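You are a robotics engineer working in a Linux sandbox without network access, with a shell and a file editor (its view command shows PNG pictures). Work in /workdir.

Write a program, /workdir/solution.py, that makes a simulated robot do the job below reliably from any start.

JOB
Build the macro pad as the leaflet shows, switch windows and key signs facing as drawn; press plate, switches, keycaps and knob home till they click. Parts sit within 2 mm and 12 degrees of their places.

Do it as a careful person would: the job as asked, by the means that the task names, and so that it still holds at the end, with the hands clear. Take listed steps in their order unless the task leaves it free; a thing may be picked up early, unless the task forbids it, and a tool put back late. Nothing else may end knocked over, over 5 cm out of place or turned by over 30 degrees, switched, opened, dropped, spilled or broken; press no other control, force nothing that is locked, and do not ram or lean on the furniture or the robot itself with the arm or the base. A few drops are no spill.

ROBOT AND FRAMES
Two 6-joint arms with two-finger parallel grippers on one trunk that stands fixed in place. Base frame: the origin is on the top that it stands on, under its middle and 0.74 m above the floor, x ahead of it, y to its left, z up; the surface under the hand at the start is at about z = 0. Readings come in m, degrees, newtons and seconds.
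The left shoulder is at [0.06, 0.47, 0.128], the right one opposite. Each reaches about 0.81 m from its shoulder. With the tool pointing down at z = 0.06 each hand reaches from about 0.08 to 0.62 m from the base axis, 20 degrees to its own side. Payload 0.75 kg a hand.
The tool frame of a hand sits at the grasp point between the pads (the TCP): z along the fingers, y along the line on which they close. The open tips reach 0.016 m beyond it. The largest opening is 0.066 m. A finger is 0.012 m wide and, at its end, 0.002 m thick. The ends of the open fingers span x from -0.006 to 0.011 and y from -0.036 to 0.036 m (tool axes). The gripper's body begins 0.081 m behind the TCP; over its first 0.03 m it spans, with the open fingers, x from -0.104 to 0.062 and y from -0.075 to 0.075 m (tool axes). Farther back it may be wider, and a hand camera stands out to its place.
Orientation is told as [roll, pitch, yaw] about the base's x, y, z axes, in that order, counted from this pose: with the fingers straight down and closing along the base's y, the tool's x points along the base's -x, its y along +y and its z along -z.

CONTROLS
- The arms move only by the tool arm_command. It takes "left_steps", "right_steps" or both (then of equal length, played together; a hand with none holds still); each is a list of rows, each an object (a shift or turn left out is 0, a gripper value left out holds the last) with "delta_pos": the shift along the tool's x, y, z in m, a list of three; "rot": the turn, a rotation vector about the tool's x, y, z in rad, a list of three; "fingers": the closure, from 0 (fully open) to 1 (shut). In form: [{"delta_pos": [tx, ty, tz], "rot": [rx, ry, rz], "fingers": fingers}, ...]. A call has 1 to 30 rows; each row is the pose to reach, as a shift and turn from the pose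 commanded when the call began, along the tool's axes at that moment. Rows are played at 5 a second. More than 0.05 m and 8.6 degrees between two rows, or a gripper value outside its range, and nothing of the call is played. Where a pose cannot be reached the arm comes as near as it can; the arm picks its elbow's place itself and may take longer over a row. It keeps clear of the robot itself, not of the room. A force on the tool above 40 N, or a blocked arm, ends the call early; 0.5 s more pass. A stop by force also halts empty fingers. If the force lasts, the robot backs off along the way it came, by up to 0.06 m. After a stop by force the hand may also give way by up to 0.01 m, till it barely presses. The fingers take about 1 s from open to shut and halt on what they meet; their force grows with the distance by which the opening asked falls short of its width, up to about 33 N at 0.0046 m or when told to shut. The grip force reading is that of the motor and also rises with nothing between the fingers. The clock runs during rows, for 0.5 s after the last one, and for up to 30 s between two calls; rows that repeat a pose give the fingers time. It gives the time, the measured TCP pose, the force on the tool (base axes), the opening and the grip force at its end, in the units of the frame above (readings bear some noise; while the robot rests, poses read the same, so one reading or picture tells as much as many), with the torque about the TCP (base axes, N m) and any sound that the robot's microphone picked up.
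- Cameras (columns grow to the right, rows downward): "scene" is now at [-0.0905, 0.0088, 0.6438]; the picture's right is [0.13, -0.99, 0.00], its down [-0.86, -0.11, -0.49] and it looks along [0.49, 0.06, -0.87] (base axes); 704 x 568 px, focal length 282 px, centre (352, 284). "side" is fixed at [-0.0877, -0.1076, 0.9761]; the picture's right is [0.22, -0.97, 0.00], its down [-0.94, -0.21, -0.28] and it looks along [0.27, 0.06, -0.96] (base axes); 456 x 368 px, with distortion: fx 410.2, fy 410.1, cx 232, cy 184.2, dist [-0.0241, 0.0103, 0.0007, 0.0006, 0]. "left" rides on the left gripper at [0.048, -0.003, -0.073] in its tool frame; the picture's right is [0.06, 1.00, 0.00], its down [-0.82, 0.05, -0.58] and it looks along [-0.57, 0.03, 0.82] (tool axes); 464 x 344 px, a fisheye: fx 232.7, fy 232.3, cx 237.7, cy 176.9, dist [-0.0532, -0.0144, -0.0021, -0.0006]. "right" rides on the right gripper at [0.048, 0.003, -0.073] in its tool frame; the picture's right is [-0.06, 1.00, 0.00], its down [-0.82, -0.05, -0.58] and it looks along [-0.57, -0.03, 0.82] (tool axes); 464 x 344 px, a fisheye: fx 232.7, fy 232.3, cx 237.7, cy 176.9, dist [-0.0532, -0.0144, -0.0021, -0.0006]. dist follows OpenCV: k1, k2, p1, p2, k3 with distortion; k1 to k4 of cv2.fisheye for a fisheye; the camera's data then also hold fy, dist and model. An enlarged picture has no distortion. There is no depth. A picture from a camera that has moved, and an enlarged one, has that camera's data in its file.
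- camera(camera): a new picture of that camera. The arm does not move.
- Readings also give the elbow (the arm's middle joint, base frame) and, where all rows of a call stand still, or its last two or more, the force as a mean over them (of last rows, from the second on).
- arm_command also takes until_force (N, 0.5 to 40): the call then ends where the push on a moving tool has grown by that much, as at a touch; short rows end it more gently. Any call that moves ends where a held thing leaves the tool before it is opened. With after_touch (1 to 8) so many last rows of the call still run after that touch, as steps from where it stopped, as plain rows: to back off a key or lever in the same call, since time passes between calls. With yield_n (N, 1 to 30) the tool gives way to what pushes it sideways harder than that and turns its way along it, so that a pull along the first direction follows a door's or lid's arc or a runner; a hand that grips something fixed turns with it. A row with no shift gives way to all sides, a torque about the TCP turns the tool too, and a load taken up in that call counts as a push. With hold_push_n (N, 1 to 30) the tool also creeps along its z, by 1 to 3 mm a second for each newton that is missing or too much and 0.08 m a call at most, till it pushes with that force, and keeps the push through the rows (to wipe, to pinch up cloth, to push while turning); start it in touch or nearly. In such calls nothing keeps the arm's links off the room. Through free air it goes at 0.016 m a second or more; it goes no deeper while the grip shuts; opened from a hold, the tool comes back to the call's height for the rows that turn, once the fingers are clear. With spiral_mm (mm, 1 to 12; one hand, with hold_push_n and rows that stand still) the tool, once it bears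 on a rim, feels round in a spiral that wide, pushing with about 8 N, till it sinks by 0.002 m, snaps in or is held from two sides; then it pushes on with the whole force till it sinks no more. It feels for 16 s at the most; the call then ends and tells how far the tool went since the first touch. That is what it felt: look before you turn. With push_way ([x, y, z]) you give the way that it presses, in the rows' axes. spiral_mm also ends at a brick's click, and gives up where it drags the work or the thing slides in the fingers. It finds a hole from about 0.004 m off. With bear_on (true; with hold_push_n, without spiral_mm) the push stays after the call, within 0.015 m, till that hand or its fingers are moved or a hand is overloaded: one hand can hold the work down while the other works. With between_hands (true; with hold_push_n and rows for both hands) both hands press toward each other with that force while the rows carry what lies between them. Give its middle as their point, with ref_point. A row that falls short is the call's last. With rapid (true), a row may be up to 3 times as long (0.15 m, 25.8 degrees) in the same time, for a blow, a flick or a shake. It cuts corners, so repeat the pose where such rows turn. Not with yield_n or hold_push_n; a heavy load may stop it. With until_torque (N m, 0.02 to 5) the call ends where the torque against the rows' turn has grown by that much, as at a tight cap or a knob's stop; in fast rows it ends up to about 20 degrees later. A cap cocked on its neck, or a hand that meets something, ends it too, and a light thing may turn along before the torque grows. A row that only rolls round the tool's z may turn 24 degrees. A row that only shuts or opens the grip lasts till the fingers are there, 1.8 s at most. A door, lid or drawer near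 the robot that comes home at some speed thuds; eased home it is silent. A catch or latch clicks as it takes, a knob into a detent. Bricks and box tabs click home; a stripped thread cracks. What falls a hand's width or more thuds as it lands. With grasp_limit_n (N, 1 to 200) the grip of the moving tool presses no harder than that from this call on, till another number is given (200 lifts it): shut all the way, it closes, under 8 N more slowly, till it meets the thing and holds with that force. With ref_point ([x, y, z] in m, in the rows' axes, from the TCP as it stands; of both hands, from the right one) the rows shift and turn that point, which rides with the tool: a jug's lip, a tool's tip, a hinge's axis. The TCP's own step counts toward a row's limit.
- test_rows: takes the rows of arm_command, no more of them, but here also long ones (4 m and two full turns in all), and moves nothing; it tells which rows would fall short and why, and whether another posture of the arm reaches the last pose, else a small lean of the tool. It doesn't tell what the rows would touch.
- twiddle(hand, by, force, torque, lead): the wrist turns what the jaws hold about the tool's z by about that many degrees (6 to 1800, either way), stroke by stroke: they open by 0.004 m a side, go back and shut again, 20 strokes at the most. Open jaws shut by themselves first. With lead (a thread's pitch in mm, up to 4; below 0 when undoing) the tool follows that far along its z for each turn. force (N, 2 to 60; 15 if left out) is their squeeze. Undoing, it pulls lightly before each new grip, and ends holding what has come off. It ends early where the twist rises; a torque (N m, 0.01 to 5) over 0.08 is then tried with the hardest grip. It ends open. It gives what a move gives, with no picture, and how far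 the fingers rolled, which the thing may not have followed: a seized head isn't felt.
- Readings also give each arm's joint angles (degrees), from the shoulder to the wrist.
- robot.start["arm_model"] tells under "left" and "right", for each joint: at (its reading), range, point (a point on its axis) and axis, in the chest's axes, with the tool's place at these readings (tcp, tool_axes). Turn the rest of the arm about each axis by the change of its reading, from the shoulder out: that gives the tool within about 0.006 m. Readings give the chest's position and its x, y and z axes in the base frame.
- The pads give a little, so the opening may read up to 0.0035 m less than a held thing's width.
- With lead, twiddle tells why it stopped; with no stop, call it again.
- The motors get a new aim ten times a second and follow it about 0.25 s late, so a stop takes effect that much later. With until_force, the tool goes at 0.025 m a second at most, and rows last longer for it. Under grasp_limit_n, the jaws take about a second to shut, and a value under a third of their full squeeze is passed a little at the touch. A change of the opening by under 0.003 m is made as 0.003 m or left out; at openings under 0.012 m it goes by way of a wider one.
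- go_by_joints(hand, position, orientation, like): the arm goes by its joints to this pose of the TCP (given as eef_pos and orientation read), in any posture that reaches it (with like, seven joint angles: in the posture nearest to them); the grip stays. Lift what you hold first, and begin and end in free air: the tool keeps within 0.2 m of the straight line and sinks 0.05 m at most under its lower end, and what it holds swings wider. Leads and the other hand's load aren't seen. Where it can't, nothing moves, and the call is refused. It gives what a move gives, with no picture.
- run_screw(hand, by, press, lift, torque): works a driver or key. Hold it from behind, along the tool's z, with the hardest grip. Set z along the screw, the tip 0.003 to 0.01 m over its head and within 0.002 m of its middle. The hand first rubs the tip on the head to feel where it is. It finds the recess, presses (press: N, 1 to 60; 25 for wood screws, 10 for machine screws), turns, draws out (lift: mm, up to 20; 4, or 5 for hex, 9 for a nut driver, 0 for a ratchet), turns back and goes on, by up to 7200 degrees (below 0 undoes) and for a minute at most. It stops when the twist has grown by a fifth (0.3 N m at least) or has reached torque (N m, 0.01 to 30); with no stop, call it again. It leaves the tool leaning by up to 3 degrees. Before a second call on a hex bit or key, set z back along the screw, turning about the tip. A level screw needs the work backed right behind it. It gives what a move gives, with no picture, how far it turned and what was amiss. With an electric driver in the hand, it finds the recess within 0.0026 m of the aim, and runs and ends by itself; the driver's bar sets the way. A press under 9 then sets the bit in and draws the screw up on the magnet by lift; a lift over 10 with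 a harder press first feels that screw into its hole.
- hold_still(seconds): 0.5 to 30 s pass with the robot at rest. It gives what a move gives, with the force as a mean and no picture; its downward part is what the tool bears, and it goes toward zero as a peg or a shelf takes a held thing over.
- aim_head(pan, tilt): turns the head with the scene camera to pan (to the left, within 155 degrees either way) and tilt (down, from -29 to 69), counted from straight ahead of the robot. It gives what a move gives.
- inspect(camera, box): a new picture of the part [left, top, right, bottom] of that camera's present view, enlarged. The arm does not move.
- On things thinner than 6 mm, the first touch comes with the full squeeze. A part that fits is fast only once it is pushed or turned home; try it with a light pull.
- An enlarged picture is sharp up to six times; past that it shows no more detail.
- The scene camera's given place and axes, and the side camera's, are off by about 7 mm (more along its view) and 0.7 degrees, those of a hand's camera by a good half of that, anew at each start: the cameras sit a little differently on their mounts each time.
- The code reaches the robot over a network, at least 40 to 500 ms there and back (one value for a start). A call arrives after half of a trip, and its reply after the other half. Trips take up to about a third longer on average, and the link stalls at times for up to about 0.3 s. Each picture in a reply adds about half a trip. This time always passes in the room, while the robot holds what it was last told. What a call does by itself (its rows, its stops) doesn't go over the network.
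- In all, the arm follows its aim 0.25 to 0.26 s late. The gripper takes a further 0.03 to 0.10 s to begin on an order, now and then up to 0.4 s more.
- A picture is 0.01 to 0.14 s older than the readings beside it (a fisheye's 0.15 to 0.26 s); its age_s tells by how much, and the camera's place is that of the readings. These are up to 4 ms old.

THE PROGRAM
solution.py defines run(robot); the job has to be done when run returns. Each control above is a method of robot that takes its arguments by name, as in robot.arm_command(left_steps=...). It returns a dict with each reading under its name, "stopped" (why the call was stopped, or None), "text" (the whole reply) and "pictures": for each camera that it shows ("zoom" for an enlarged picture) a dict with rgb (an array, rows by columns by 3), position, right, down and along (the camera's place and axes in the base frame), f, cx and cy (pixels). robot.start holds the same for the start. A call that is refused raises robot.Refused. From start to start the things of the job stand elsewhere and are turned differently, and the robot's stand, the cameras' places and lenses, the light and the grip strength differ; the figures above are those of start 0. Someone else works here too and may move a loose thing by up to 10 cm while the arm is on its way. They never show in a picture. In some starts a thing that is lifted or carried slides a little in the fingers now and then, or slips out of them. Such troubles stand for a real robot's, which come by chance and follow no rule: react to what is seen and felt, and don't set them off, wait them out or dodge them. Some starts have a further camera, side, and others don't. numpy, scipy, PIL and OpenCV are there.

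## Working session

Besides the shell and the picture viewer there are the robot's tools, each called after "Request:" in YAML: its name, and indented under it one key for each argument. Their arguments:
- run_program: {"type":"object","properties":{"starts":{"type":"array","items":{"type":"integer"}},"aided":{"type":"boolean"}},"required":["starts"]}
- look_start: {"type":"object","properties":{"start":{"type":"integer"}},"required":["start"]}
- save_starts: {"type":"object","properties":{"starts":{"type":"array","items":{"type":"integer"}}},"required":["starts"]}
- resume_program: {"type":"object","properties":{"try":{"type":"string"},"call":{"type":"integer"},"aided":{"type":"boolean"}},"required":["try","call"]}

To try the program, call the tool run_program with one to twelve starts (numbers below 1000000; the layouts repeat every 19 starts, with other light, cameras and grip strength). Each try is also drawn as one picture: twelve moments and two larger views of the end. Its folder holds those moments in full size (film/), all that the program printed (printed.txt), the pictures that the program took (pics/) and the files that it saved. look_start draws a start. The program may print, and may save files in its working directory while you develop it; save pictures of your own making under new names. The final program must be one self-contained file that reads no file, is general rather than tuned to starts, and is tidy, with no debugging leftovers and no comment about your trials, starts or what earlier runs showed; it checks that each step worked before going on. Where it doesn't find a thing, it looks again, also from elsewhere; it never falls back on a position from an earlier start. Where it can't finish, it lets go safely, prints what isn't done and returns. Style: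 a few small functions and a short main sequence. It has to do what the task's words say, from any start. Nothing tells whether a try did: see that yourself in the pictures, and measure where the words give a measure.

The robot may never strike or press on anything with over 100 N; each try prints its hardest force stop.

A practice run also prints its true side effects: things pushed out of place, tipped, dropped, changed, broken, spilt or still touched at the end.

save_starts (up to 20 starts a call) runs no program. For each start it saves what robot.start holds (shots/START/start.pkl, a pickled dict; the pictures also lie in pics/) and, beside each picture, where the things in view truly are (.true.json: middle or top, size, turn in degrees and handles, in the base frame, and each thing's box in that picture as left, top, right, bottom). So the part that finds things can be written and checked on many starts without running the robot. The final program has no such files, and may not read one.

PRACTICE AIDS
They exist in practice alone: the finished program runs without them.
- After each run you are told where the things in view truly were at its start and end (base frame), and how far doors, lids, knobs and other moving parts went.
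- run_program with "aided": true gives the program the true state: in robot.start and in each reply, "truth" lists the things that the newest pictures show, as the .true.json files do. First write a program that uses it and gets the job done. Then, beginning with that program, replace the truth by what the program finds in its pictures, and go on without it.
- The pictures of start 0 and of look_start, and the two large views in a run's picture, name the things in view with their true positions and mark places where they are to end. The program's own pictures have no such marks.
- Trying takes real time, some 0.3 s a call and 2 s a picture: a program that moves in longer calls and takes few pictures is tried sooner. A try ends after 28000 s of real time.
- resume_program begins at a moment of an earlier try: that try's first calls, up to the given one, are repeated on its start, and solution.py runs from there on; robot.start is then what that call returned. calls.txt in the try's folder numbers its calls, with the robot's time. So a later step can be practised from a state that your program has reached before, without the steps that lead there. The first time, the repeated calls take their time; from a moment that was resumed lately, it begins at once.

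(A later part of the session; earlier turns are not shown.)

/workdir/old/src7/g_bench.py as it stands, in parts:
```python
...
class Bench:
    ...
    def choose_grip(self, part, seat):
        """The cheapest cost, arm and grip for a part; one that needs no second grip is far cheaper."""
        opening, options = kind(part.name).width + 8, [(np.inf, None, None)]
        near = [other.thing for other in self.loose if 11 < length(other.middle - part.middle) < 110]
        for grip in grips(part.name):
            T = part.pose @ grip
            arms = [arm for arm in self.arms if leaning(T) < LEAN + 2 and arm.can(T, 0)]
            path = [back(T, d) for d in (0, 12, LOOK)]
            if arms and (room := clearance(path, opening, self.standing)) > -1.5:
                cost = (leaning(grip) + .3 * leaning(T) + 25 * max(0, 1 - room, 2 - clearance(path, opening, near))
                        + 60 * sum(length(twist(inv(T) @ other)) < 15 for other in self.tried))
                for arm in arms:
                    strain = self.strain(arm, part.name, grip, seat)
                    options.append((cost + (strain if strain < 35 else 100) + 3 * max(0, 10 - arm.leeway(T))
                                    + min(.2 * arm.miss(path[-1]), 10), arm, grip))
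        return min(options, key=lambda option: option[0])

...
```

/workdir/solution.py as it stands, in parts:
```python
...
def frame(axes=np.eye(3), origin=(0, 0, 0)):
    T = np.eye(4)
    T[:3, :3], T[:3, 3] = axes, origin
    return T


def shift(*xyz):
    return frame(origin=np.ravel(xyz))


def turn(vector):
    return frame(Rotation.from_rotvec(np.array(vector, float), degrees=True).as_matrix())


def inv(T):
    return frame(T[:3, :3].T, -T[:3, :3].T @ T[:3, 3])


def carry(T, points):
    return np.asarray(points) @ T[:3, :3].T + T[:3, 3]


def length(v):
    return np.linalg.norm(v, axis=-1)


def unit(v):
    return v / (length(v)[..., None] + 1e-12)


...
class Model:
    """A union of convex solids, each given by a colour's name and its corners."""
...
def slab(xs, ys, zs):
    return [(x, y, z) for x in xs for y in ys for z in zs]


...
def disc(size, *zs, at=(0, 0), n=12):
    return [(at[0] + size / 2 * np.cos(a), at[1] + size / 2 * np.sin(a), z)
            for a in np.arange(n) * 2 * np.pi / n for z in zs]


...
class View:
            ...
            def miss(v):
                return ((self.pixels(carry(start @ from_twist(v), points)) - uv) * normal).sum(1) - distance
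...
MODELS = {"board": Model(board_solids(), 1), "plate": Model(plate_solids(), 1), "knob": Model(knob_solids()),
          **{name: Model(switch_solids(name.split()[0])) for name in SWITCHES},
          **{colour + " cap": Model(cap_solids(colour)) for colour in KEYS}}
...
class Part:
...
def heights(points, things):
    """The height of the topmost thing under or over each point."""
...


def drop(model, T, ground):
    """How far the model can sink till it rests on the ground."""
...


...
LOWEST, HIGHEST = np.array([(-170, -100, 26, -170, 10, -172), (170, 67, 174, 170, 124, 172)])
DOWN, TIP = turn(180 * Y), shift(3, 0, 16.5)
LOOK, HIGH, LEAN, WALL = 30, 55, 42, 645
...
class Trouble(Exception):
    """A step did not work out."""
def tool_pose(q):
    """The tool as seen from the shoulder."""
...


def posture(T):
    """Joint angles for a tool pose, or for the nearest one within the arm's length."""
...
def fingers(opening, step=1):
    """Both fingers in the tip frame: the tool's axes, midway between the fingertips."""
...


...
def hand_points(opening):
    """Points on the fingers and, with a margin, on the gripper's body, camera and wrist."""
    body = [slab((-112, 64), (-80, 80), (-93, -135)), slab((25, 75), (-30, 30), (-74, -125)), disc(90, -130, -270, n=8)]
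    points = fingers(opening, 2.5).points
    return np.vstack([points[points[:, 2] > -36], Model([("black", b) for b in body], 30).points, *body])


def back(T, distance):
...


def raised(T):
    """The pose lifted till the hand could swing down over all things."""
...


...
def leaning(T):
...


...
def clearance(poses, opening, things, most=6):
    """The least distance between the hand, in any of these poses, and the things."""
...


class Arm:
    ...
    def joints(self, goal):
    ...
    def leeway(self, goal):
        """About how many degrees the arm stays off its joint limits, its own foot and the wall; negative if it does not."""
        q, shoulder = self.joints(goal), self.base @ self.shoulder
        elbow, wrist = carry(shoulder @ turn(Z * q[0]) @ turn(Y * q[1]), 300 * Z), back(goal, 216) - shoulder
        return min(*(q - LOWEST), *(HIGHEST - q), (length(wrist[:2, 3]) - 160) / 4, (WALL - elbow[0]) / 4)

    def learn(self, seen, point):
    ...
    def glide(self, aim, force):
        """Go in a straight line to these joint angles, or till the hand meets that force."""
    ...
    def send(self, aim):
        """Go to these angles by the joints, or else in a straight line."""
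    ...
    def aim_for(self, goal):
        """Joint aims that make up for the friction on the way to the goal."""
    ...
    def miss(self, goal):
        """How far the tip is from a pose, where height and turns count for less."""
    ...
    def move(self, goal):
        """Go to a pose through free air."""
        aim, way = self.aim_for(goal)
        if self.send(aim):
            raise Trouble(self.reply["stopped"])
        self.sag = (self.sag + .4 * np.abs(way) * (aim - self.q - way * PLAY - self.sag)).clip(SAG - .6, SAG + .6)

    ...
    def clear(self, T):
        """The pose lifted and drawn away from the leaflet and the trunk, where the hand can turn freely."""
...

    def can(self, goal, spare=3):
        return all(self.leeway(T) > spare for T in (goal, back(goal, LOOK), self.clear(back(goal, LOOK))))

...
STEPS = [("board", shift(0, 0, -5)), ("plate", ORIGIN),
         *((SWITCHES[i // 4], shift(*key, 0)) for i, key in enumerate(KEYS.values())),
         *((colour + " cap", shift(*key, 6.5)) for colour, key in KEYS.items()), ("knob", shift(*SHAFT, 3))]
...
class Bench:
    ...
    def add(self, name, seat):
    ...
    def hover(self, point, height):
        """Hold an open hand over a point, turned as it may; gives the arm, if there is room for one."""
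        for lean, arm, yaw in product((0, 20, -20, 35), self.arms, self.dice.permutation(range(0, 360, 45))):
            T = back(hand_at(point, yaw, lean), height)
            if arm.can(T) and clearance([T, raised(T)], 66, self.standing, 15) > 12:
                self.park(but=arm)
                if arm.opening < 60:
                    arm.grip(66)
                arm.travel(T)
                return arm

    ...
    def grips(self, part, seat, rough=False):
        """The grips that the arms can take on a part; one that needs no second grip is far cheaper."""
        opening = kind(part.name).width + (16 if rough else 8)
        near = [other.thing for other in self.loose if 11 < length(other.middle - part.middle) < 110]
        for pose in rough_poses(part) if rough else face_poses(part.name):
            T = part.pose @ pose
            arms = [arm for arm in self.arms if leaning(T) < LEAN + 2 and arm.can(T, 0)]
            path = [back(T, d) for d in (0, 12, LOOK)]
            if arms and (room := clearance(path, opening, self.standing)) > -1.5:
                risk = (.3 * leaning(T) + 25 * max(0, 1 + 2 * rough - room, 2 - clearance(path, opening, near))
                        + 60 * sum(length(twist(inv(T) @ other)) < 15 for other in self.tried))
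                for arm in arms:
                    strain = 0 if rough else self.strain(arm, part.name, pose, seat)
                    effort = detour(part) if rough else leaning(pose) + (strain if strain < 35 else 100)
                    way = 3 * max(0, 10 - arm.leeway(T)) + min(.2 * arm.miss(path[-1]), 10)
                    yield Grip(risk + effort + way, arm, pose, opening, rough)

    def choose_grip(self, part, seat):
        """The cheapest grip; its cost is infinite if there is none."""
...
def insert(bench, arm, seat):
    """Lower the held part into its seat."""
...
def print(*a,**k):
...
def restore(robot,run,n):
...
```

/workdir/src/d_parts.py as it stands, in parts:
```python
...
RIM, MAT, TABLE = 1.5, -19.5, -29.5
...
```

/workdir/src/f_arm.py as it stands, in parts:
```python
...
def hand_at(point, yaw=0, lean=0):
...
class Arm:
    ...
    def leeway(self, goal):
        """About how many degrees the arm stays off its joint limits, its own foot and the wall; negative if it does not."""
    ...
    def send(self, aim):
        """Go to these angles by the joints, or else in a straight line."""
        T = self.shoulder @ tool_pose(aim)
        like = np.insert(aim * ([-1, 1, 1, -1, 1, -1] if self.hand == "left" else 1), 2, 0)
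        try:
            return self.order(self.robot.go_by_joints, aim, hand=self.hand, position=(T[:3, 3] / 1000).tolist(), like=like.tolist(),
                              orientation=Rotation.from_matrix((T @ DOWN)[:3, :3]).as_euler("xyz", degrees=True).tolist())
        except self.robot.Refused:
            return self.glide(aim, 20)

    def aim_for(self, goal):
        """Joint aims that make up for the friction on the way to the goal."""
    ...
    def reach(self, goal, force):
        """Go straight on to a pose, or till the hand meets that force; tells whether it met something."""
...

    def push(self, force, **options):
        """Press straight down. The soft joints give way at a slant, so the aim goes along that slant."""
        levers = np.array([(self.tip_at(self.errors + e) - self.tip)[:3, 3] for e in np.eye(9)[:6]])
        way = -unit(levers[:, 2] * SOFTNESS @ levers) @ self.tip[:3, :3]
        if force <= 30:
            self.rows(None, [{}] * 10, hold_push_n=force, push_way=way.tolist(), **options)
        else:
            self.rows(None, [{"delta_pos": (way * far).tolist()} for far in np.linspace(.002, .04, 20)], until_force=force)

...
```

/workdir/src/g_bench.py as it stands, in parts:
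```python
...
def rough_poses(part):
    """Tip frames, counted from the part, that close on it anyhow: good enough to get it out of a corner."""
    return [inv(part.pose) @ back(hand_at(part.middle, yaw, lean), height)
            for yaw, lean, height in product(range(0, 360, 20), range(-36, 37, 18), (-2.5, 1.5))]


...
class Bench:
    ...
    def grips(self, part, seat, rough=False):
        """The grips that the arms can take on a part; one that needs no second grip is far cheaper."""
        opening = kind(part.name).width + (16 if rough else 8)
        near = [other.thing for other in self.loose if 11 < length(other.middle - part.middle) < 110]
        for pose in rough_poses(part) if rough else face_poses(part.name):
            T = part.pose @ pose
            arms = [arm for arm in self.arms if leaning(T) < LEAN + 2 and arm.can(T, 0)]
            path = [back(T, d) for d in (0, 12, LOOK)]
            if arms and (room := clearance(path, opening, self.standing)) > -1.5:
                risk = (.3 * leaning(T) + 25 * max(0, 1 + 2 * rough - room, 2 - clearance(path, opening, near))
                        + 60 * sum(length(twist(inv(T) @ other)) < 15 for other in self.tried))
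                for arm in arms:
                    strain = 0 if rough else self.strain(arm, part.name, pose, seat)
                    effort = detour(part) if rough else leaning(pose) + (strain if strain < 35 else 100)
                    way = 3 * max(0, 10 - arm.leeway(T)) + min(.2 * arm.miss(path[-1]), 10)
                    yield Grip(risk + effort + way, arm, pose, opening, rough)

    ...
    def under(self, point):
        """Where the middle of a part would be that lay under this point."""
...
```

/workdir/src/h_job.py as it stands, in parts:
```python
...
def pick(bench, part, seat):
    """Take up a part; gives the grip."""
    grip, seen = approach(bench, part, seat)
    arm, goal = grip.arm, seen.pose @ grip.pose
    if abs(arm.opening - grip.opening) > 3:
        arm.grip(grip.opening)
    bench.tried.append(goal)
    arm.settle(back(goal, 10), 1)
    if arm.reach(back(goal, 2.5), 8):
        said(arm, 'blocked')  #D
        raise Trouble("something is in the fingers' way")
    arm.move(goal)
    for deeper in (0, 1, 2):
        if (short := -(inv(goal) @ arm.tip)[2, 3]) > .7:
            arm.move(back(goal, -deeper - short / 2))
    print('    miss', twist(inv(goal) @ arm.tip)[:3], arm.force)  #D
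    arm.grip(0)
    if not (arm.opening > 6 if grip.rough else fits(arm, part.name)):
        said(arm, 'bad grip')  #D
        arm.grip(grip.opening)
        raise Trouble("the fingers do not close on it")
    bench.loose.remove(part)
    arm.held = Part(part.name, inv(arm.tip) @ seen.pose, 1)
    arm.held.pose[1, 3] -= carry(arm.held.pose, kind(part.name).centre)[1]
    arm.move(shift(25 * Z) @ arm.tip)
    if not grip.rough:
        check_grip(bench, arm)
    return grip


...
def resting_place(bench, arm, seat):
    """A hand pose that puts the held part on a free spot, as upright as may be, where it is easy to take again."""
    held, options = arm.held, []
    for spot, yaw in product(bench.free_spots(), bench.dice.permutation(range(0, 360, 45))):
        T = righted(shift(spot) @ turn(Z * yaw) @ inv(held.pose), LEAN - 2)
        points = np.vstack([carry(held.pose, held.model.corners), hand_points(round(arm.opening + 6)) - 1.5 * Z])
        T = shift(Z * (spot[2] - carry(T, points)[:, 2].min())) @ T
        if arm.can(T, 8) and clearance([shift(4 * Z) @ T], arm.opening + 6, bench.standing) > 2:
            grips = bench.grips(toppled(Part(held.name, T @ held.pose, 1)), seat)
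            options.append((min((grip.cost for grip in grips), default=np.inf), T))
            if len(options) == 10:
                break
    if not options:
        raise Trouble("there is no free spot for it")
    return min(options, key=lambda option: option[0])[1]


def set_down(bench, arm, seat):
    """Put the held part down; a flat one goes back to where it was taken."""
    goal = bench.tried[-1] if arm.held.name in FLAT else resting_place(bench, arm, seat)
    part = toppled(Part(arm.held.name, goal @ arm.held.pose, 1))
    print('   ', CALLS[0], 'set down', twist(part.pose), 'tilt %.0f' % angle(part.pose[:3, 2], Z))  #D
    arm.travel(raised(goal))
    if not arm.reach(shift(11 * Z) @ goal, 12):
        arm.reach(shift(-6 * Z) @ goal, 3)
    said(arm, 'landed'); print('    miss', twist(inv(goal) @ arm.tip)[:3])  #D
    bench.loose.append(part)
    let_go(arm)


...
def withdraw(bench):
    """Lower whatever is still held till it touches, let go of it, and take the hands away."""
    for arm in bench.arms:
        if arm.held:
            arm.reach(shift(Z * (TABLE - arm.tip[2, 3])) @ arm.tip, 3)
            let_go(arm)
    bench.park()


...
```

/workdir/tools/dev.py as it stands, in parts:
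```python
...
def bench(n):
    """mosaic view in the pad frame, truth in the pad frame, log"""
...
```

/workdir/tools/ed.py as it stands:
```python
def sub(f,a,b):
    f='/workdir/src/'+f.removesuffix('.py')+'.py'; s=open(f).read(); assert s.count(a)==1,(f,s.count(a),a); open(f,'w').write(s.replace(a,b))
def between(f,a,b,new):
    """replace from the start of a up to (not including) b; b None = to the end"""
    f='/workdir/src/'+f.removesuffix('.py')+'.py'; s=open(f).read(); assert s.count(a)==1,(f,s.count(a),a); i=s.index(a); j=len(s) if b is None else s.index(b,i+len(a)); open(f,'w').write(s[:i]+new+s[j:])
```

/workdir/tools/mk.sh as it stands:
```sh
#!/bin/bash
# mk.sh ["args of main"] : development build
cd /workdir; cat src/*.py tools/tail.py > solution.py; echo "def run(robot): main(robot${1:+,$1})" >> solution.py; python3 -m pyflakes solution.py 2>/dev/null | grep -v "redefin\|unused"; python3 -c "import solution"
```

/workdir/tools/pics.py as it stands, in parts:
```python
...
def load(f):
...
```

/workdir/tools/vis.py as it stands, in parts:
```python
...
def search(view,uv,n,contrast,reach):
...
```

View /tmp/a.png

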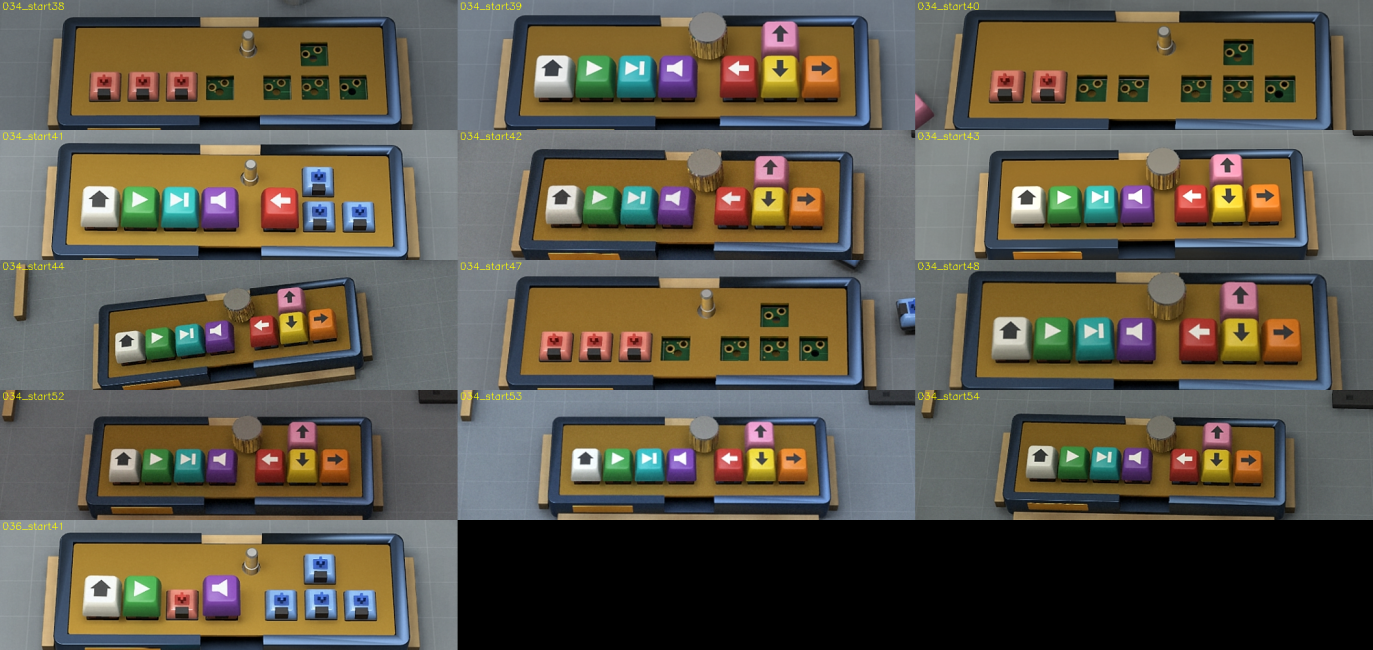

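```bash
cd /workdir; cat > /tmp/e2.py <<'E'
import sys; sys.path.insert(0,'tools')
from ed import *
sub('f_arm','''    body = [slab((-112, 64), (-80, 80), (-93, -135)), slab((25, 75), (-30, 30), (-74, -125)), disc(90, -130, -270, n=8)]
    points = fingers(opening, 2.5).points
    return np.vstack([points[points[:, 2] > -36], Model([("black", b) for b in body], 30).points, *body])
''','''    points = fingers(opening, 2.5).points
    return np.vstack([points[points[:, 2] > -36], slab(np.linspace(-112, 64, 9), np.linspace(-80, 80, 8), (-93, -135)),
                      slab((25, 50, 75), (-30, 0, 30), (-74, -125)), disc(90, *range(-160, -281, -30), n=8)])
''')
sub('f_arm','''        """About how many degrees the arm stays off its joint limits, its own foot and the wall; negative if it does not."""
        q, shoulder = self.joints(goal), self.base @ self.shoulder
        elbow, wrist = carry(shoulder @ turn(Z * q[0]) @ turn(Y * q[1]), 300 * Z), back(goal, 216) - shoulder
        return min(*(q - LOWEST), *(HIGHEST - q), (length(wrist[:2, 3]) - 160) / 4, (WALL - elbow[0]) / 4)
''','''        """About how many degrees the arm stays off its joint limits, its own foot, the trunk and the wall."""
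        q, shoulder = self.joints(goal), self.base @ self.shoulder
        elbow, wrist = carry(shoulder @ turn(Z * q[0]) @ turn(Y * q[1]), 300 * Z), (back(goal, 216) - shoulder)[:2, 3]
        gaps = np.array([length(wrist) - 160, max(440 - abs(wrist[0]), wrist[1] + 20), WALL - elbow[0]])
        return min(*(q - LOWEST), *(HIGHEST - q), *gaps / 4)
''')
sub('f_arm','''        aim, way = self.aim_for(goal)
        if self.send(aim):
            raise Trouble(self.reply["stopped"])
''','''        start, (aim, way) = self.aim, self.aim_for(goal)
        if self.send(aim):
            if "blocked" in (why := self.reply["stopped"]):
                self.glide(start, 20)
            raise Trouble(why)
''')
sub('f_arm','''    def can(self, goal, spare=3):''','''    def way_out(self, T):
        """Poses on the way from this one to where the hand can turn freely."""
        return [T, *np.linspace(raised(T), self.clear(T), 3)]

    def can(self, goal, spare=3):''')
sub('g_bench','''            path = [back(T, d) for d in (0, 12, LOOK)]
            if arms and (room := clearance(path, opening, self.standing)) > -1.5:
''','''            path = arms and [T, back(T, 12), *arms[0].way_out(back(T, LOOK))]
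            if arms and (room := clearance(path, opening, self.standing)) > -1.5:
''')
sub('g_bench','2 - clearance(path, opening, near))','2 - clearance(path[:3], opening, near))')
sub('g_bench','arm.miss(path[-1])','arm.miss(path[2])')
sub('g_bench','clearance([T, raised(T)], 66, self.standing, 15)','clearance(arm.way_out(T), 66, self.standing, 15)')
E
python3 /tmp/e2.py && tools/mk.sh "cap=2600"; python3 /tmp/t3.py; cat >> /tmp/t2.py <<'E'
E
cat > /tmp/t4.py <<'E'
import sys; sys.path.insert(0,'/workdir')
import os; os.chdir('/tmp')
from solution import *
import builtins; print=builtins.print
class R:
    Refused=Exception
B=restore(R(),'034_start41',2604); B.tried=[]; B.loose=[]; seat=STEPS[15][1]
# map of grip cost for an upright cap at 40 degrees
ys=range(200,-331,-30); xs=range(-360,421,30)
print('    ',*('%3d'%(x//10) for x in xs))
for y in ys:
    row=[]
    for x in xs:
        h=heights(np.array([[x,y,0.]]),B.standing)[0]
        if h>-10 or (abs(x)<95 and abs(y)<42): row.append('  #'); continue
        T=shift(x,y,0)@turn(40*Z); T=shift(-Z*drop(MODELS['yellow cap'],T,B.ground))@T
        g=B.choose_grip(Part('yellow cap',T,1),seat)
        row.append('  X' if not g.arm else '%2d%s'%(min(g.cost,990)//10,(g.arm.hand[0].upper() if g.rough else g.arm.hand[0])))
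    print('%4d'%y,*row,flush=True)
E
time python3 /tmp/t4.py
```

```text
034_start41 [  73. -246.  -24.] tilt 1 face inf rough 16 [(162, 'r', 36), (162, 'r', 36), (162, 'r', 36), (162, 'r', 36)] 0.2 0.5
034_start38 [214. 143. -21.] tilt 32 face inf rough 53 [(190, 'r', 0), (190, 'r', 0), (218, 'r', 0), (218, 'r', 0)] 0.1 0.5
034_start40 [180. 137. -18.] tilt 123 face 298 rough 104 [(280, 'r', 0), (280, 'r', 0), (300, 'r', 0), (300, 'r', 0)] 0.1 0.5
     -36 -33 -30 -27 -24 -21 -18 -15 -12  -9  -6  -3   0   3   6   9  12  15  18  21  24  27  30  33  36  39  42
 200  1l  1l  4l  6l   X   X   X   X   X   X   X   X   X   X   X   X   X 16R  8r  2r  1r  1r  1r  1r  1r  1r  1r
 170  1l  1l  1l  1l  3l  4l  6l  5l  4l  5l  6l  6l  6l  5r  4r  3r  4r  4r  1r  1r  1r  1r  1r  1r  1r  1r  1r
 140  1l  1l  5l  1l  1l  1l  4l  4l  3l  2l  1l  1l  1r  1r  1r  1r  1r  1r  1r  1r  1r  1r  1r  1r  1r  1r  1r
 110  1l  1l  1l  1l  1l  1l  1l  1l  1l  1l  1l  1l  1l  1l  1r  1r  1r  1r  1r  1r  1r  1r  1r  1r  1r  1r  1r
  80  1l  1l  1l  1l  1l  1l  1l  1l  1l  1l  1l  1l  1l  1l  1r  1r  5r  5r  5r  5r  5r  1r  1r  1r  1r  1r  1r
  50  1l  1l  1l  1l  1l  1l  1l  1l  1l  6l  4r  4r  1l  4r  4r  1r  1r  1r  1r  1r  1r  1r  1r  1r  1r  1r  1r
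  20  1l  1l  1l  1l  1l  1l  1l  1l  1l   #   #   #   #   #   #   #  1r  1r  1r  1r  1r  1r  1r  1r  1r  1r  1r
 -10  1l  1l  1l  1l  1l  1l  1l  1l  1l   #   #   #   #   #   #   #  1r  1r  1r  1r  1r  1r  1r  1r  1r  1r  2r
 -40  1l  1l  1l  1l  1l  1l  1l  1l  1l   #   #   #   #   #   #   #  1r  1r  1r  1r  1r  1r  1r  1r  2r  3r  4r
 -70  2l  1l  1l  1l  1l  1l  1l  1l  1l  1l  1l  1l  1l  1l  1l  1l  1r  1r  1r  1r  1r  1r  1r  2r  4r  9r 16R
-100  4l  2l  1l  1l  1l  1l  1l  1l  1l  1l  1l  1l  1l  1l  1l  1l  1r  1r  1r  1r  1r  1r  1r  3r  9r   X   #
-130 16L  3l  1l  1l  1l  1l  1l  1l  1l  1l  1l  6r  6r  1l  1l  1l  1r  1r  1r  1r  1r  1r  2r  4r 16R   #   #
-160   X  4l  2l  1l  1l  1l  1l  1l  1l  1l 11l 15L  7r  6r  4r  1l  1r  1r  1r  1r  1r  1r  2r  6r   #   #   #
-190   # 15L  2l  1l  1l  1l  1l  1l  1l 15L 16L 16L 19L 16R 16R  1r  1r  1r  1r  1r  1r  1r  2r  5r   #   #   #
-220   X  4l  2l  1l  1l  1l  1l  1l  4l 15L 16L   #   #   # 16R  6r  1r  1r  1r  1r  1r  1r  2r  4r   #   #   #
-250 15L  4l  2l  1l  1l  1l  1l  1l  1l  8l 20L   #   #   # 16R  6r  4r  1r  1r  1r  1r  1r  1r  3r  7r   #   #
-280 15L  3l  1l  1l  1l  1l  1l  1l  1l  6l 16L   #   #   # 16R 15R  4r  1r  1r  1r  1r  1r  1r  2r  6r 16R   #
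-310  4l  1l  1l  1l  1l  1l  1l  1l  1l  2l 16L 27L   X 18R 16R  9r  1r  1r  1r  1r  1r  1r  1r  1r  6r 15R 22R
real	1m56.597s
user	1m56.751s
sys	0m0.032s
```

```bash
cd /workdir; tools/mk.sh "run='034_start41',n=789,last=16,cap=1200"
```

```text
(no output)
```

Request:
resume_program:
  try: "034_start41"
  call: 789

```text
start 41: the program ran to its end; ended at 1793 s after 210 calls; force stops 0; side effects: none; picture: runs/037_start41/film.png
truly, at the start (base frame, m): green circuit board middle [0.145, 0.184, 0.021], turned -174.0 degrees; brass switch plate middle [0.3, 0.195, 0.018], turned -90.0 degrees; red pad switch middle [0.383, 0.008, 0.009], turned 61.0 degrees; red pad switch middle [0.364, -0.111, 0.019], turned -164.0 degrees; red pad switch middle [0.417, -0.157, 0.008], turned 151.0 degrees; red pad switch middle [0.38, -0.292, 0.009], turned 179.0 degrees; blue pad switch middle [0.316, -0.13, 0.019], turned -90.0 degrees; blue pad switch middle [0.331, 0.036, 0.019], turned 50.0 degrees; blue pad switch middle [0.316, -0.039, 0.019], turned 141.0 degrees; blue pad switch middle [0.268, -0.235, 0.019], turned 2.0 degrees; white pad keycap middle [0.145, -0.162, 0.016], turned -19.0 degrees; green pad keycap middle [0.225, -0.185, 0.016], turned -153.0 degrees; teal pad keycap middle [0.107, -0.267, 0.006], turned -90.0 degrees; purple pad keycap middle [0.109, -0.115, 0.006], turned -135.0 degrees; red pad keycap middle [0.224, -0.258, 0.016], turned 144.0 degrees; yellow pad keycap middle [-0.005, -0.074, 0.006], turned 40.0 degrees
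truly, at the end (base frame, m): green circuit board middle [0.241, 0.0, 0.033], turned -90.0 degrees; brass switch plate middle [0.241, 0.0, 0.028], turned -90.0 degrees; red pad switch middle [0.231, 0.004, 0.03], turned -90.0 degrees; red pad switch middle [0.231, 0.062, 0.03], turned -90.0 degrees; red pad switch middle [0.231, 0.023, 0.03], turned -90.0 degrees; red pad switch middle [0.231, 0.043, 0.03], turned -90.0 degrees; blue pad switch middle [0.25, -0.043, 0.031], turned -90.0 degrees; blue pad switch middle [0.231, -0.043, 0.03], turned -90.0 degrees; blue pad switch middle [0.231, -0.024, 0.03], turned -90.0 degrees; blue pad switch middle [0.231, -0.062, 0.03], turned -90.0 degrees; white pad keycap middle [0.231, 0.062, 0.041], turned -91.0 degrees; green pad keycap middle [0.231, 0.043, 0.041], turned -90.0 degrees; teal pad keycap middle [0.197, 0.022, 0.018], turned -90.0 degrees; purple pad keycap middle [0.231, 0.005, 0.042], turned -89.0 degrees; red pad keycap middle [0.174, -0.048, 0.016], turned 135.0 degrees; yellow pad keycap middle [0.231, -0.043, 0.042], turned -90.0 degrees
Not done 
Ended 16 calls 997 cpu 74
```

```bash
cd /workdir; cut -c1-170 runs/037_start41/log.txt | grep -v "survey\|part off\|settled [123] " | head -60
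```

```text
== checkpoint 789 built 15 cpu 2
=== step 15 yellow cap attempt 0 call 789
    810 right scan [  74. -245.  -24.] yellow cap 0.94 [  73. -247.  -24.] t1;
    810 grip 155 right rough lean 36 in part 35
    814 again [-1.59  0.44  1.84 -0.94  0.53  0.01] 0.80 t1
    814 grip 152 right rough lean 36 in part 36
    miss [-0.25  0.55  0.8 ] [ 1.8 -3.   2.5]
    823 bad grip tip [  73.67 -248.72  -21.42] F [-0.1 -1.6  1. ] w 0.0 t 1493 
yellow cap: the fingers do not close on it
=== step 15 yellow cap attempt 1 call 824
    829 right scan [  73. -249.  -24.] yellow cap 0.78 [  58. -244.  -24.] t1;
    829 grip 198 right rough lean 36 in part 35
    833 again [-1.87  0.35  2.21 -1.    0.49 -0.8 ] 0.79 t1
    833 grip 183 right rough lean 36 in part 36
    841 again [ 1.48 -1.73  2.28  0.81  0.29  0.  ] 0.73 t0
    841 grip 173 right rough lean 36 in part 36
    845 again [-1.36  1.64  2.13 -0.84 -0.37  0.01] 0.77 t1
    845 grip 183 right rough lean 36 in part 36
    853 again [ 1.56 -1.56  2.6   1.14  0.29  0.02] 0.75 t1
    miss [-0.16 -0.37  0.71] [ 0.  -3.2  1.6]
    859 set down [  0.    80.   -19.46   0.    -0.   135.  ] tilt 0
    866 landed tip [-1.9  80.61 -0.18] F [-2.6 -0.2 -0.2] w 14.8 t 1580 stopped in row 2 (right hand): F; the commanded po
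    miss [ 7.87  0.93 -9.47]
    880 left scan [ -0.  80. -14.] yellow cap 0.78 [-17.  78. -14.] t179;
    880 grip 260 left  lean 41 in part 138
    887 again [ 0.4  -0.11 -0.68  0.19  1.01  0.17] 0.54 t180
    887 grip 254 left  lean 42 in part 138
      settled 5 [ 0.91 -0.25  0.23  0.1  -0.04 -0.07]
    miss [ 2.12 -0.58  0.42] [ 9.4 -8.5 -1.9]
    903 held [-0.09 -1.07 -2.86  0.02 -0.2  -0.11] 0.76 w 16.8
    903 set down [-40.01  74.6  -10.18 -77.96  78.07  63.13] tilt 102
    909 landed tip [-39.52  79.92 -10.9 ] F [ 0.3  1.8 -0.3] w 16.8 t 1650 stopped in row 4 (left hand): F; the commanded pos
    miss [ 0.19  0.64 -0.94]
    919 left scan [-40.  80. -11.] yellow cap 0.76 [-40.  81. -11.] t108;
    919 grip 190 left  lean 36 in part 72
    926 again [-0.71 -0.26  0.2  -6.34 -6.17 87.18] 0.60 t100
    926 grip 177 left  lean 34 in part 66
    miss [-1.45  0.83  0.87] [ 7.2 -8.2 -0.8]
    938 held [-0.43  1.12 -0.93  2.54  2.82 -3.46] 0.58 w 16.6
    938 set down [-38.26  80.14 -15.56   0.    -0.    90.  ] tilt 0
    945 landed tip [-34.46  81.5  -14.44] F [-0.8 -0.9  1.4] w 16.6 t 1713 stopped in row 4 (left hand): F; the commanded pos
    miss [-1.13  1.1   1.06]
    956 left scan [-38.  80. -10.] yellow cap 0.94 [-39.  82. -14.] t1;
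    956 grip 6 left  lean 1 in part 0
    964 again [ 0.21  0.53  1.59 -1.09  0.28 -0.04] 0.81 t0
    964 grip 1 left  lean 0 in part 0
    miss [-0.55  0.06  0.18] [1.8 0.4 1.6]
    972 held [-0.08 -0.31 -0.54 -0.46 -1.69  0.43] 0.84 w 16.6
    979 held [-0.16  0.07 -1.01  0.33 -0.29 -0.23] 0.81 w 16.4
    981 pad [-0.19  0.81  0.48 -0.06] 0.80
    988 reach tip [43.26 -9.5   9.51] F [-1.6  4.2  0.7] w 16.4 t 1777 stopped in row 5 (left hand): F; the commanded pos
   HEARD 989 heard: snap
    989 push tip [43.28 -9.56  7.97] F [ 1.7 -5.  13.2] w 16.4 t 1780 
    994 pad [ 0.19 -0.01 -0.14 -0.04] 0.77
    994 seated [-0.64 -0.04  0.12 -0.    0.65 -0.59] off 0.8 0.87 clicks 1
Not done 
== checkpoint 997 built 16 cpu 74
Ended 16 calls 997 cpu 74
```

```bash
cd /workdir; cat > /tmp/e3.py <<'E'
import sys; sys.path.insert(0,'tools')
from ed import *
sub('g_bench','''back(hand_at(part.middle, yaw, lean), height)
            for yaw, lean, height in product(range(0, 360, 20), range(-36, 37, 18), (-2.5, 1.5))]''','''hand_at(part.middle - 2.5 * Z, yaw, lean)
            for yaw, lean in product(range(0, 360, 15), range(-36, 37, 12))]''')
sub('g_bench','1 + 2 * rough - room','1 - room')
sub('h_job','''    if not arm.reach(shift(11 * Z) @ goal, 12):
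        arm.reach(shift(-6 * Z) @ goal, 3)
''','''    for height, force in ((11, 12), (-6, 3), (-6, 7)):
        if (arm.tip - goal)[2, 3] > 3:
            arm.reach(shift(height * Z) @ goal, force)
''')
E
python3 /tmp/e3.py && tools/mk.sh "cap=2600"; python3 /tmp/t3.py; grep -h -A1 landed runs/034*/log.txt | grep miss | awk '{gsub(/[][]/," "); print $4}' | sort -n | awk '{a[NR]=$1} END{print NR,a[1],a[2],a[3],a[int(NR*.1)],a[int(NR/2)],a[NR]}'
```

```text
034_start41 [  73. -246.  -24.] tilt 1 face inf rough 10 [(158, 'r', 24), (158, 'r', 24), (183, 'r', 36), (183, 'r', 36)] 0.3 0.6
034_start38 [214. 143. -21.] tilt 32 face inf rough 20 [(182, 'r', 0), (185, 'r', 12), (185, 'r', 12), (197, 'r', 12)] 0.2 0.5
034_start40 [180. 137. -18.] tilt 123 face 298 rough 36 [(330, 'r', 0), (330, 'r', 0), (330, 'r', 0), (330, 'r', 0)] 0.1 0.5
87 -94.97 -89.08 -71.2 -7.54 -0.38 4.8
```

```bash
cd /workdir; python3 - <<'E'
import glob,re
for f in sorted(glob.glob('runs/03[4-7]*/log.txt')):
    L=open(f).read().split('\n')
    for i,l in enumerate(L):
        if ' landed ' in l:
            z=float(re.search(r'\[(.*?)\]',L[i+1])[1].split()[2])
            if z<-4: print(f[5:16],'|',L[i-1].strip()[:75],'|',l.strip()[:110],'| %.0f'%z)
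E
```

```text
034_start42 | REFUSED 820 go_by_joints it found no way there; nothing moved [0.37 0.05 0. | 821 landed tip [141.62  57.62  -6.31] F [-3.2 -3.7 -0.1] w 14.4 t 1358 stopped in row 18 (right hand): F; the  | -66
034_start44 | 612 set down [ 80.   80.  -11.4   0.   -0.  180. ] tilt 0 | 617 landed tip [81.79 77.82  0.41] F [-4.  -5.5 -1.8] w 14.3 t 1051 stopped in row 2 (right hand): F; the comm | -8
034_start44 | 874 set down [  0.    80.   -19.46   0.     0.   -45.  ] tilt 0 | 878 landed tip [ 5.   79.18 31.82] F [-2.7 -3.9 -1.9] w 16.4 t 1456 stopped in row 4 (right hand): F; the comm | -49
034_start44 | REFUSED 1224 go_by_joints it found no way there; nothing moved [0.39 0.09 0 | 1226 landed tip [107.8   36.58 -14.83] F [-1.9 -3.5  0.1] w 16.4 t 1994 stopped in row 3 (right hand): F; the  | -71
034_start47 | 359 set down [ -0.   80.  -11.4   0.   -0.  180. ] tilt 0 | 365 landed tip [  1.25  80.9  -13.03] F [-0.6  0.6  0. ] w 14.3 t 589 stopped in row 4 (left hand): F; the com | -4
034_start47 | 611 set down [  0.   80.  -11.4   0.    0.  -90. ] tilt 0 | 618 landed tip [ -0.31  79.64 -12.03] F [0.2 0.6 0.4] w 14.3 t 1001 stopped in row 4 (left hand): F; the comma | -4
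034_start52 | 688 set down [ 19.2   79.2  -10.57 -15.04 -36.31 130.94] tilt 31 | 694 landed tip [18.26 77.86  4.92] F [-3.5 -4.8 -0.8] w 14.3 t 1088 stopped in row 3 (right hand): F; the comm | -13
034_start52 | REFUSED 800 go_by_joints it found no way there; nothing moved [0.36 0.05 0. | 801 landed tip [174.68  63.89  -3.95] F [-1.  -1.8  0.8] w 14.3 t 1260 stopped in row 19 (right hand): F; the  | -95
034_start52 | REFUSED 1126 go_by_joints it found no way there; nothing moved [0.36 0.04 0 | 1128 landed tip [-15.96  54.22 115.43] F [ 3.5  5.2 -1. ] w 17.0 t 1857 stopped in row 3 (right hand): F; the  | -89
034_start53 | REFUSED 1190 go_by_joints it found no way there; nothing moved [0.37 0.02 0 | 1192 landed tip [-26.78  52.58  43.79] F [ 4.  -4.6 -1.1] w 16.8 t 1790 | -62
037_start41 | 859 set down [  0.    80.   -19.46   0.    -0.   135.  ] tilt 0 | 866 landed tip [-1.9  80.61 -0.18] F [-2.6 -0.2 -0.2] w 14.8 t 1580 stopped in row 2 (right hand): F; the comm | -9
```

```bash
cd /workdir; cat > /tmp/t5.py <<'E'
import sys; sys.path.insert(0,'/workdir')
import os; os.chdir('/tmp')
from solution import *
import builtins; print=builtins.print
class R:
    Refused=Exception
B=restore(R(),'034_start41',2604); seen=set()
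for f in sorted(glob.glob('/workdir/runs/034*/log.txt')):
    for l in open(f):
        if 'REFUSED' in l:
            p,o=[np.array(x.split(),float) for x in re.findall(r'\[(.*?)\]',l)]
            key=(tuple((p*20).round()),tuple((o/15).round()))
            if key in seen: continue
            seen.add(key)
            T=shift(1000*p)@frame(Rotation.from_euler('xyz',o,degrees=True).as_matrix())@DOWN
            A=B.arms[1] if p[1]<.2 else B.arms[0]
            print(f[-10:-8],l.split()[1],l.split('joints')[1].split(';')[0][:30],p,o.round(),A.hand,posture(inv(A.shoulder)@T).round())
print(B.arms[1].reply.keys())
s=pickle.load(open('/workdir/shots/3/start.pkl','rb')); print(s['arm_model']['right']['range'],s['arm_model']['right']['at'])
E
python3 /tmp/t5.py | cut -c1-200 | head -60
```

```text
39 1082  it found no way there [ 0.35 -0.01  0.17] [  1.  41. -88.] right [ 48.  18.  86.  36.  49. 118.]
41 343  it found no way there [ 0.18 -0.1   0.16] [ -1. -37. -44.] right [ 85.  21.  81. -28. 102. 130.]
41 1327  it found no way there [ 0.12 -0.35  0.06] [ 2. 22.  0.] right [ 40. -23. 150.  16.  69.  32.]
41 1356  it found no way there [ 0.04 -0.34  0.06] [ 2. 22. 46.] right [ 78. -22. 150.  14.  70.  26.]
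41 1364  it found no way there [ 0.19 -0.43  0.06] [  2.  22. -44.] right [ -6. -23. 150.  16.  69.  31.]
41 1374  it found no way there [ 0.1  -0.39  0.05] [ 3. 35. 91.] right [ 76. -12. 149.  -6.  78. -11.]
41 1392  it found no way there [ 0.03 -0.39  0.05] [ 3. 36. 91.] right [ 96. -12. 150.   6.  78.   3.]
41 1397  it found no way there [-0.04 -0.39  0.05] [ 3. 36. 91.] right [115.  -8. 146.  17.  75.  15.]
41 1928  it found no way there [ 0.15 -0.34  0.06] [  2.  19. 135.] right [ 75. -22. 148. -17.  65. -51.]
41 1969  it found no way there [ 0.01 -0.34  0.06] [  2.  20. 136.] right [117. -17. 145.  -4.  72. -16.]
41 1971  it found no way there [ 0.14 -0.34  0.11] [  1.  18. 135.] right [ 78. -30. 143. -15.  78. -53.]
41 1987  it found no way there [ 0.14 -0.41  0.05] [ 3. 36.  1.] right [ 14. -11. 149.  11.  77.   8.]
42 817  it found no way there [0.35 0.04 0.16] [  -4.   41. -135.] right [  63.   22.   82.  -13.   36. -156.]
42 1159  it found no way there [0.35 0.05 0.13] [  -6.   17. -142.] right [  61.   38.   53.   -1.   71. -158.]
42 1161  it found no way there [0.38 0.04 0.13] [  -6.   17. -142.] right [  58.   40.   49.   -1.   72. -161.]
42 1507  it found no way there [0.36 0.11 0.17] [ -5.  43. -97.] right [ 56.  39.  51.  28.  55. 142.]
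43 752  it found no way there [ 0.36 -0.02  0.15] [ 1. 37. 45.] right [ 54.  58.  23.   9. 136.  13.]
44 277  it found no way there [0.36 0.09 0.16] [ -7.  43. -98.] right [ 54.  36.  60.  32.  52. 137.]
44 1221  it found no way there [0.36 0.09 0.17] [ -8.  44. -96.] right [ 53.  36.  58.  34.  55. 134.]
44 1222  it found no way there [0.37 0.09 0.16] [ -9.  44. -99.] right [ 53.  37.  58.  35.  54. 135.]
44 1223  it found no way there [0.39 0.09 0.16] [ -9.  44. -98.] right [ 51.  41.  52.  35.  57. 134.]
52 1123  it found no way there [0.35 0.04 0.16] [  0. -39.  88.] right [ 53.  26.  74.  28.  50. -47.]
52 1766  it found no way there [0.11 0.36 0.07] [ -4.  23. -46.] left [-54. -21. 147.  -7.  76.  -6.]
52 1771  it found no way there [-0.03  0.38  0.07] [ -4.  24. -91.] left [-115.  -22.  148.  -13.   75.  -19.]
52 1792  it found no way there [-0.02  0.37  0.07] [  -4.   22. -135.] left [-127.  -19.  145.   -1.   76.    8.]
52 1797  it found no way there [-0.    0.36  0.07] [ -4.  23. -91.] left [-104.  -20.  146.   -9.   76.  -10.]
52 1802  it found no way there [0.03 0.35 0.07] [ -3.  24. -46.] left [-78. -25. 150. -16.  74. -27.]
53 1187  it found no way there [0.35 0.01 0.17] [ 0. 42. 92.] right [ 65.  57.  23. -26. 135. -40.]
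53 1193  it found no way there [0.38 0.01 0.03] [ 2. 41. 95.] right [ 63.  69.  23. -23. 123. -39.]
dict_keys(['stopped', 'text', 'time_s', 'left_eef_pos', 'left_orientation', 'left_ft_force', 'left_torque', 'left_gripper_width', 'left_gripper_force', 'left_joint angles', 'left_elbow', 'right_eef_po
[[-175.0, 175.0], [-104.0, 70.0], [0.0, 0.0], [2.0, 178.0], [-175.0, 175.0], [-105.0, 126.0], [-175.0, 175.0]] [49.14, -1.34, 0.0, 74.39, 0.02, 107.72, 48.84]
```

```bash
cd /workdir; cat > /tmp/t6.py <<'E'
import sys; sys.path.insert(0,'/workdir')
import os; os.chdir('/tmp')
from solution import *
import builtins; print=builtins.print
class R:
    Refused=Exception
for run,n in (('42',817),('42',1159),('42',1507),('44',277),('44',1221),('52',797),('52',1123),('53',1187),('39',1082),('41',343),('43',752)):
    d='/workdir/runs/034_start'+run; N=pickle.load(open(d+'/notes.pkl','rb')); k=max(i for i in N if i<n); x=N[k]
    st=max(int(f[-8:-4]) for f in glob.glob(d+'/state*') if int(f[-8:-4])<n); B=restore(R(),'034_start'+run,st); A=B.arms[x['hand']=='right']
    l=[l for l in open(d+'/log.txt') if f'REFUSED {n} ' in l][0]; p,o=[np.array(x.split(),float) for x in re.findall(r'\[(.*?)\]',l)]
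    T=shift(1000*p)@frame(Rotation.from_euler('xyz',o,degrees=True).as_matrix())@DOWN; q1=posture(inv(A.shoulder)@T); q0=A.joints(A.clear(x['tip']))
    P=np.array([(A.shoulder@tool_pose(q))[:3,3] for q in np.linspace(q0,q1,30)]); u=unit(P[-1]-P[0])
    print(run,n,k,x['hand'],x['held'] and x['held'][0],q0.round(),q1.round(),'dip %.0f'%(min(P[0,2],P[-1,2])-P[:,2].min()),'dev %.0f'%length(np.cross(P-P[0],u)).max(),'lean',np.array([leaning(tool_pose(q)) for q in np.linspace(q0,q1,5)]).round())
E
python3 /tmp/t6.py | cut -c1-200
```

```text
42 817 814 right blue switch [ 53.  26.  78.   6.  68. 170.] [  63.   22.   82.  -13.   37. -156.] dip 0 dev 11 lean [10. 16. 24. 32. 41.]
42 1159 1145 right teal cap [ 66.  52.  31.  11.  83. 160.] [  61.   38.   53.   -1.   71. -158.] dip 0 dev 4 lean [18. 17. 17. 17. 18.]
42 1507 1504 right pink cap [ 55.  37.  57.  33.  52. -40.] [ 56.  39.  51.  28.  55. 142.] dip 0 dev 0 lean [45. 44. 44. 43. 43.]
44 277 274 right red switch [ 38.  -4. 120.  38.  33. -49.] [ 54.  36.  60.  32.  52. 137.] dip 0 dev 26 lean [41. 42. 43. 43. 43.]
44 1221 1219 right knob [  51.   35.   63.    9.   88. -135.] [ 54.  36.  58.  34.  55. 134.] dip 0 dev 14 lean [11. 16. 25. 34. 44.]
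52 797 794 right blue switch [ 46.   8. 104.   1.  56. 167.] [  65.   24.   81.  -23.   40. -144.] dip 0 dev 19 lean [11. 18. 25. 33. 40.]
52 1123 1120 right white cap [ 49.  37.  59.  36.  72. 134.] [ 53.  26.  74.  28.  50. -47.] dip 0 dev 2 lean [37. 36. 36. 37. 39.]
53 1187 1185 left orange cap [-52.  52.  30. -18. 107. 114.] [ -49.   17.   88.  -35.   46. -123.] dip 0 dev 23 lean [20. 22. 28. 35. 42.]
39 1082 1079 right pink cap [ 50.  23.  81.  39.  50. -61.] [ 48.  18.  86.  36.  49. 118.] dip 0 dev 0 lean [43. 42. 42. 42. 41.]
41 343 341 right red switch [ 75.  29.  72.  -5. 105. -17.] [ 85.  21.  81. -28. 102. 130.] dip 0 dev 3 lean [27. 28. 31. 33. 37.]
43 752 749 left blue switch [-39.  23.  82. -32.  78.  98.] [-46.  48.  38. -37.  94. -94.] dip 0 dev 11 lean [31. 33. 35. 36. 37.]
```

```bash
cd /workdir; cat > /tmp/e4.py <<'E'
import sys; sys.path.insert(0,'tools')
from ed import *
sub('f_arm','''        """Go to these angles by the joints, or else in a straight line."""''','''        """Go to these angles by the joints; if that is refused, in shorter stages or else in a straight line."""''')
sub('f_arm','''        except self.robot.Refused:
            return self.glide(aim, 20)''','''        except self.robot.Refused:
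            if np.abs(aim - self.aim).max() > 50:
                return self.send((self.aim + aim) / 2) or self.send(aim)
            return self.glide(aim, 20)''')
sub('f_arm','''    def push(self, force''','''    def lower(self, goal):
        """Come down till what is held rests. The joints' friction can feign a touch, so each stage is tried twice."""
        for height, force in ((11, 12), (11, 12), (-6, 3), (-6, 7)):
            if (self.tip - goal)[2, 3] > max(height, 0) + 3:
                self.reach(shift(height * Z) @ goal, force)

    def push(self, force''')
sub('h_job','''    for height, force in ((11, 12), (-6, 3), (-6, 7)):
        if (arm.tip - goal)[2, 3] > 3:
            arm.reach(shift(height * Z) @ goal, force)
''','''    if arm.miss(raised(goal)) > 12:
        raise Trouble("the hand does not get to the free spot")
    arm.lower(goal)
''')
sub('h_job','''    if arm.reach(back(goal, 2.5), 8):''','''    if all(arm.reach(back(goal, 2.5), 8) for _ in range(2)):''')
sub('h_job','''            arm.reach(shift(Z * (TABLE - arm.tip[2, 3])) @ arm.tip, 3)
''','''            arm.lower(frame(arm.tip[:3, :3], bench.under(arm.tip[:3, 3])))
''')
sub('h_job','''        if arm.can(T, 8) and clearance(''','''        if arm.can(T, 8) and arm.leeway(raised(T)) > 3 and clearance(''')
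E
python3 /tmp/e4.py && tools/mk.sh "cap=2600"
```

```text
(no output)
```

Request:
run_program:
  starts: [47]

```text
start 47: the program ran to its end; ended at 2144 s after 1568 calls; force stops 1, the hardest at 43 N; side effects: none; picture: runs/038_start47/film.png
truly, at the start (base frame, m): green circuit board middle [0.205, -0.003, 0.021], turned -94.0 degrees; brass switch plate middle [0.35, 0.245, 0.018], turned -90.0 degrees; red pad switch middle [0.456, -0.071, 0.007], turned 84.0 degrees; red pad switch middle [0.328, -0.071, 0.018], turned 85.0 degrees; red pad switch middle [0.437, 0.0, 0.009], turned 175.0 degrees; red pad switch middle [0.418, -0.227, 0.019], turned -10.0 degrees; blue pad switch middle [0.432, 0.213, 0.009], turned 122.0 degrees; blue pad switch middle [0.344, -0.03, 0.019], turned 147.0 degrees; blue pad switch middle [0.415, 0.054, 0.019], turned 72.0 degrees; blue pad switch middle [0.306, -0.061, 0.019], turned -173.0 degrees; white pad keycap middle [0.138, -0.077, 0.006], turned 79.0 degrees; green pad keycap middle [0.232, -0.12, 0.016], turned 36.0 degrees; teal pad keycap middle [0.237, -0.21, 0.016], turned 0.0 degrees; purple pad keycap middle [0.261, -0.081, 0.016], turned -177.0 degrees; red pad keycap middle [0.249, -0.251, 0.01], turned -177.0 degrees; yellow pad keycap middle [0.191, -0.103, 0.016], turned 147.0 degrees
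truly, at the end (base frame, m): green circuit board middle [0.29, 0.05, 0.033], turned -90.0 degrees; brass switch plate middle [0.29, 0.051, 0.028], turned -90.0 degrees; red pad switch middle [0.28, 0.093, 0.03], turned -90.0 degrees; red pad switch middle [0.28, 0.074, 0.03], turned -90.0 degrees; red pad switch middle [0.28, 0.112, 0.03], turned -90.0 degrees; red pad switch middle [0.28, 0.055, 0.03], turned -90.0 degrees; blue pad switch middle [0.28, -0.011, 0.03], turned -90.0 degrees; blue pad switch middle [0.28, 0.027, 0.03], turned -90.0 degrees; blue pad switch middle [0.28, 0.008, 0.03], turned -89.0 degrees; blue pad switch middle [0.299, 0.008, 0.03], turned -89.0 degrees; white pad keycap middle [0.28, 0.112, 0.041], turned -89.0 degrees; green pad keycap middle [0.28, 0.093, 0.041], turned -90.0 degrees; teal pad keycap middle [0.28, 0.074, 0.041], turned -89.0 degrees; purple pad keycap middle [0.28, 0.055, 0.041], turned -87.0 degrees; red pad keycap middle [0.28, 0.027, 0.041], turned -89.0 degrees; yellow pad keycap middle [0.28, 0.008, 0.041], turned -92.0 degrees
Done 19 calls 1566 cpu 452
```

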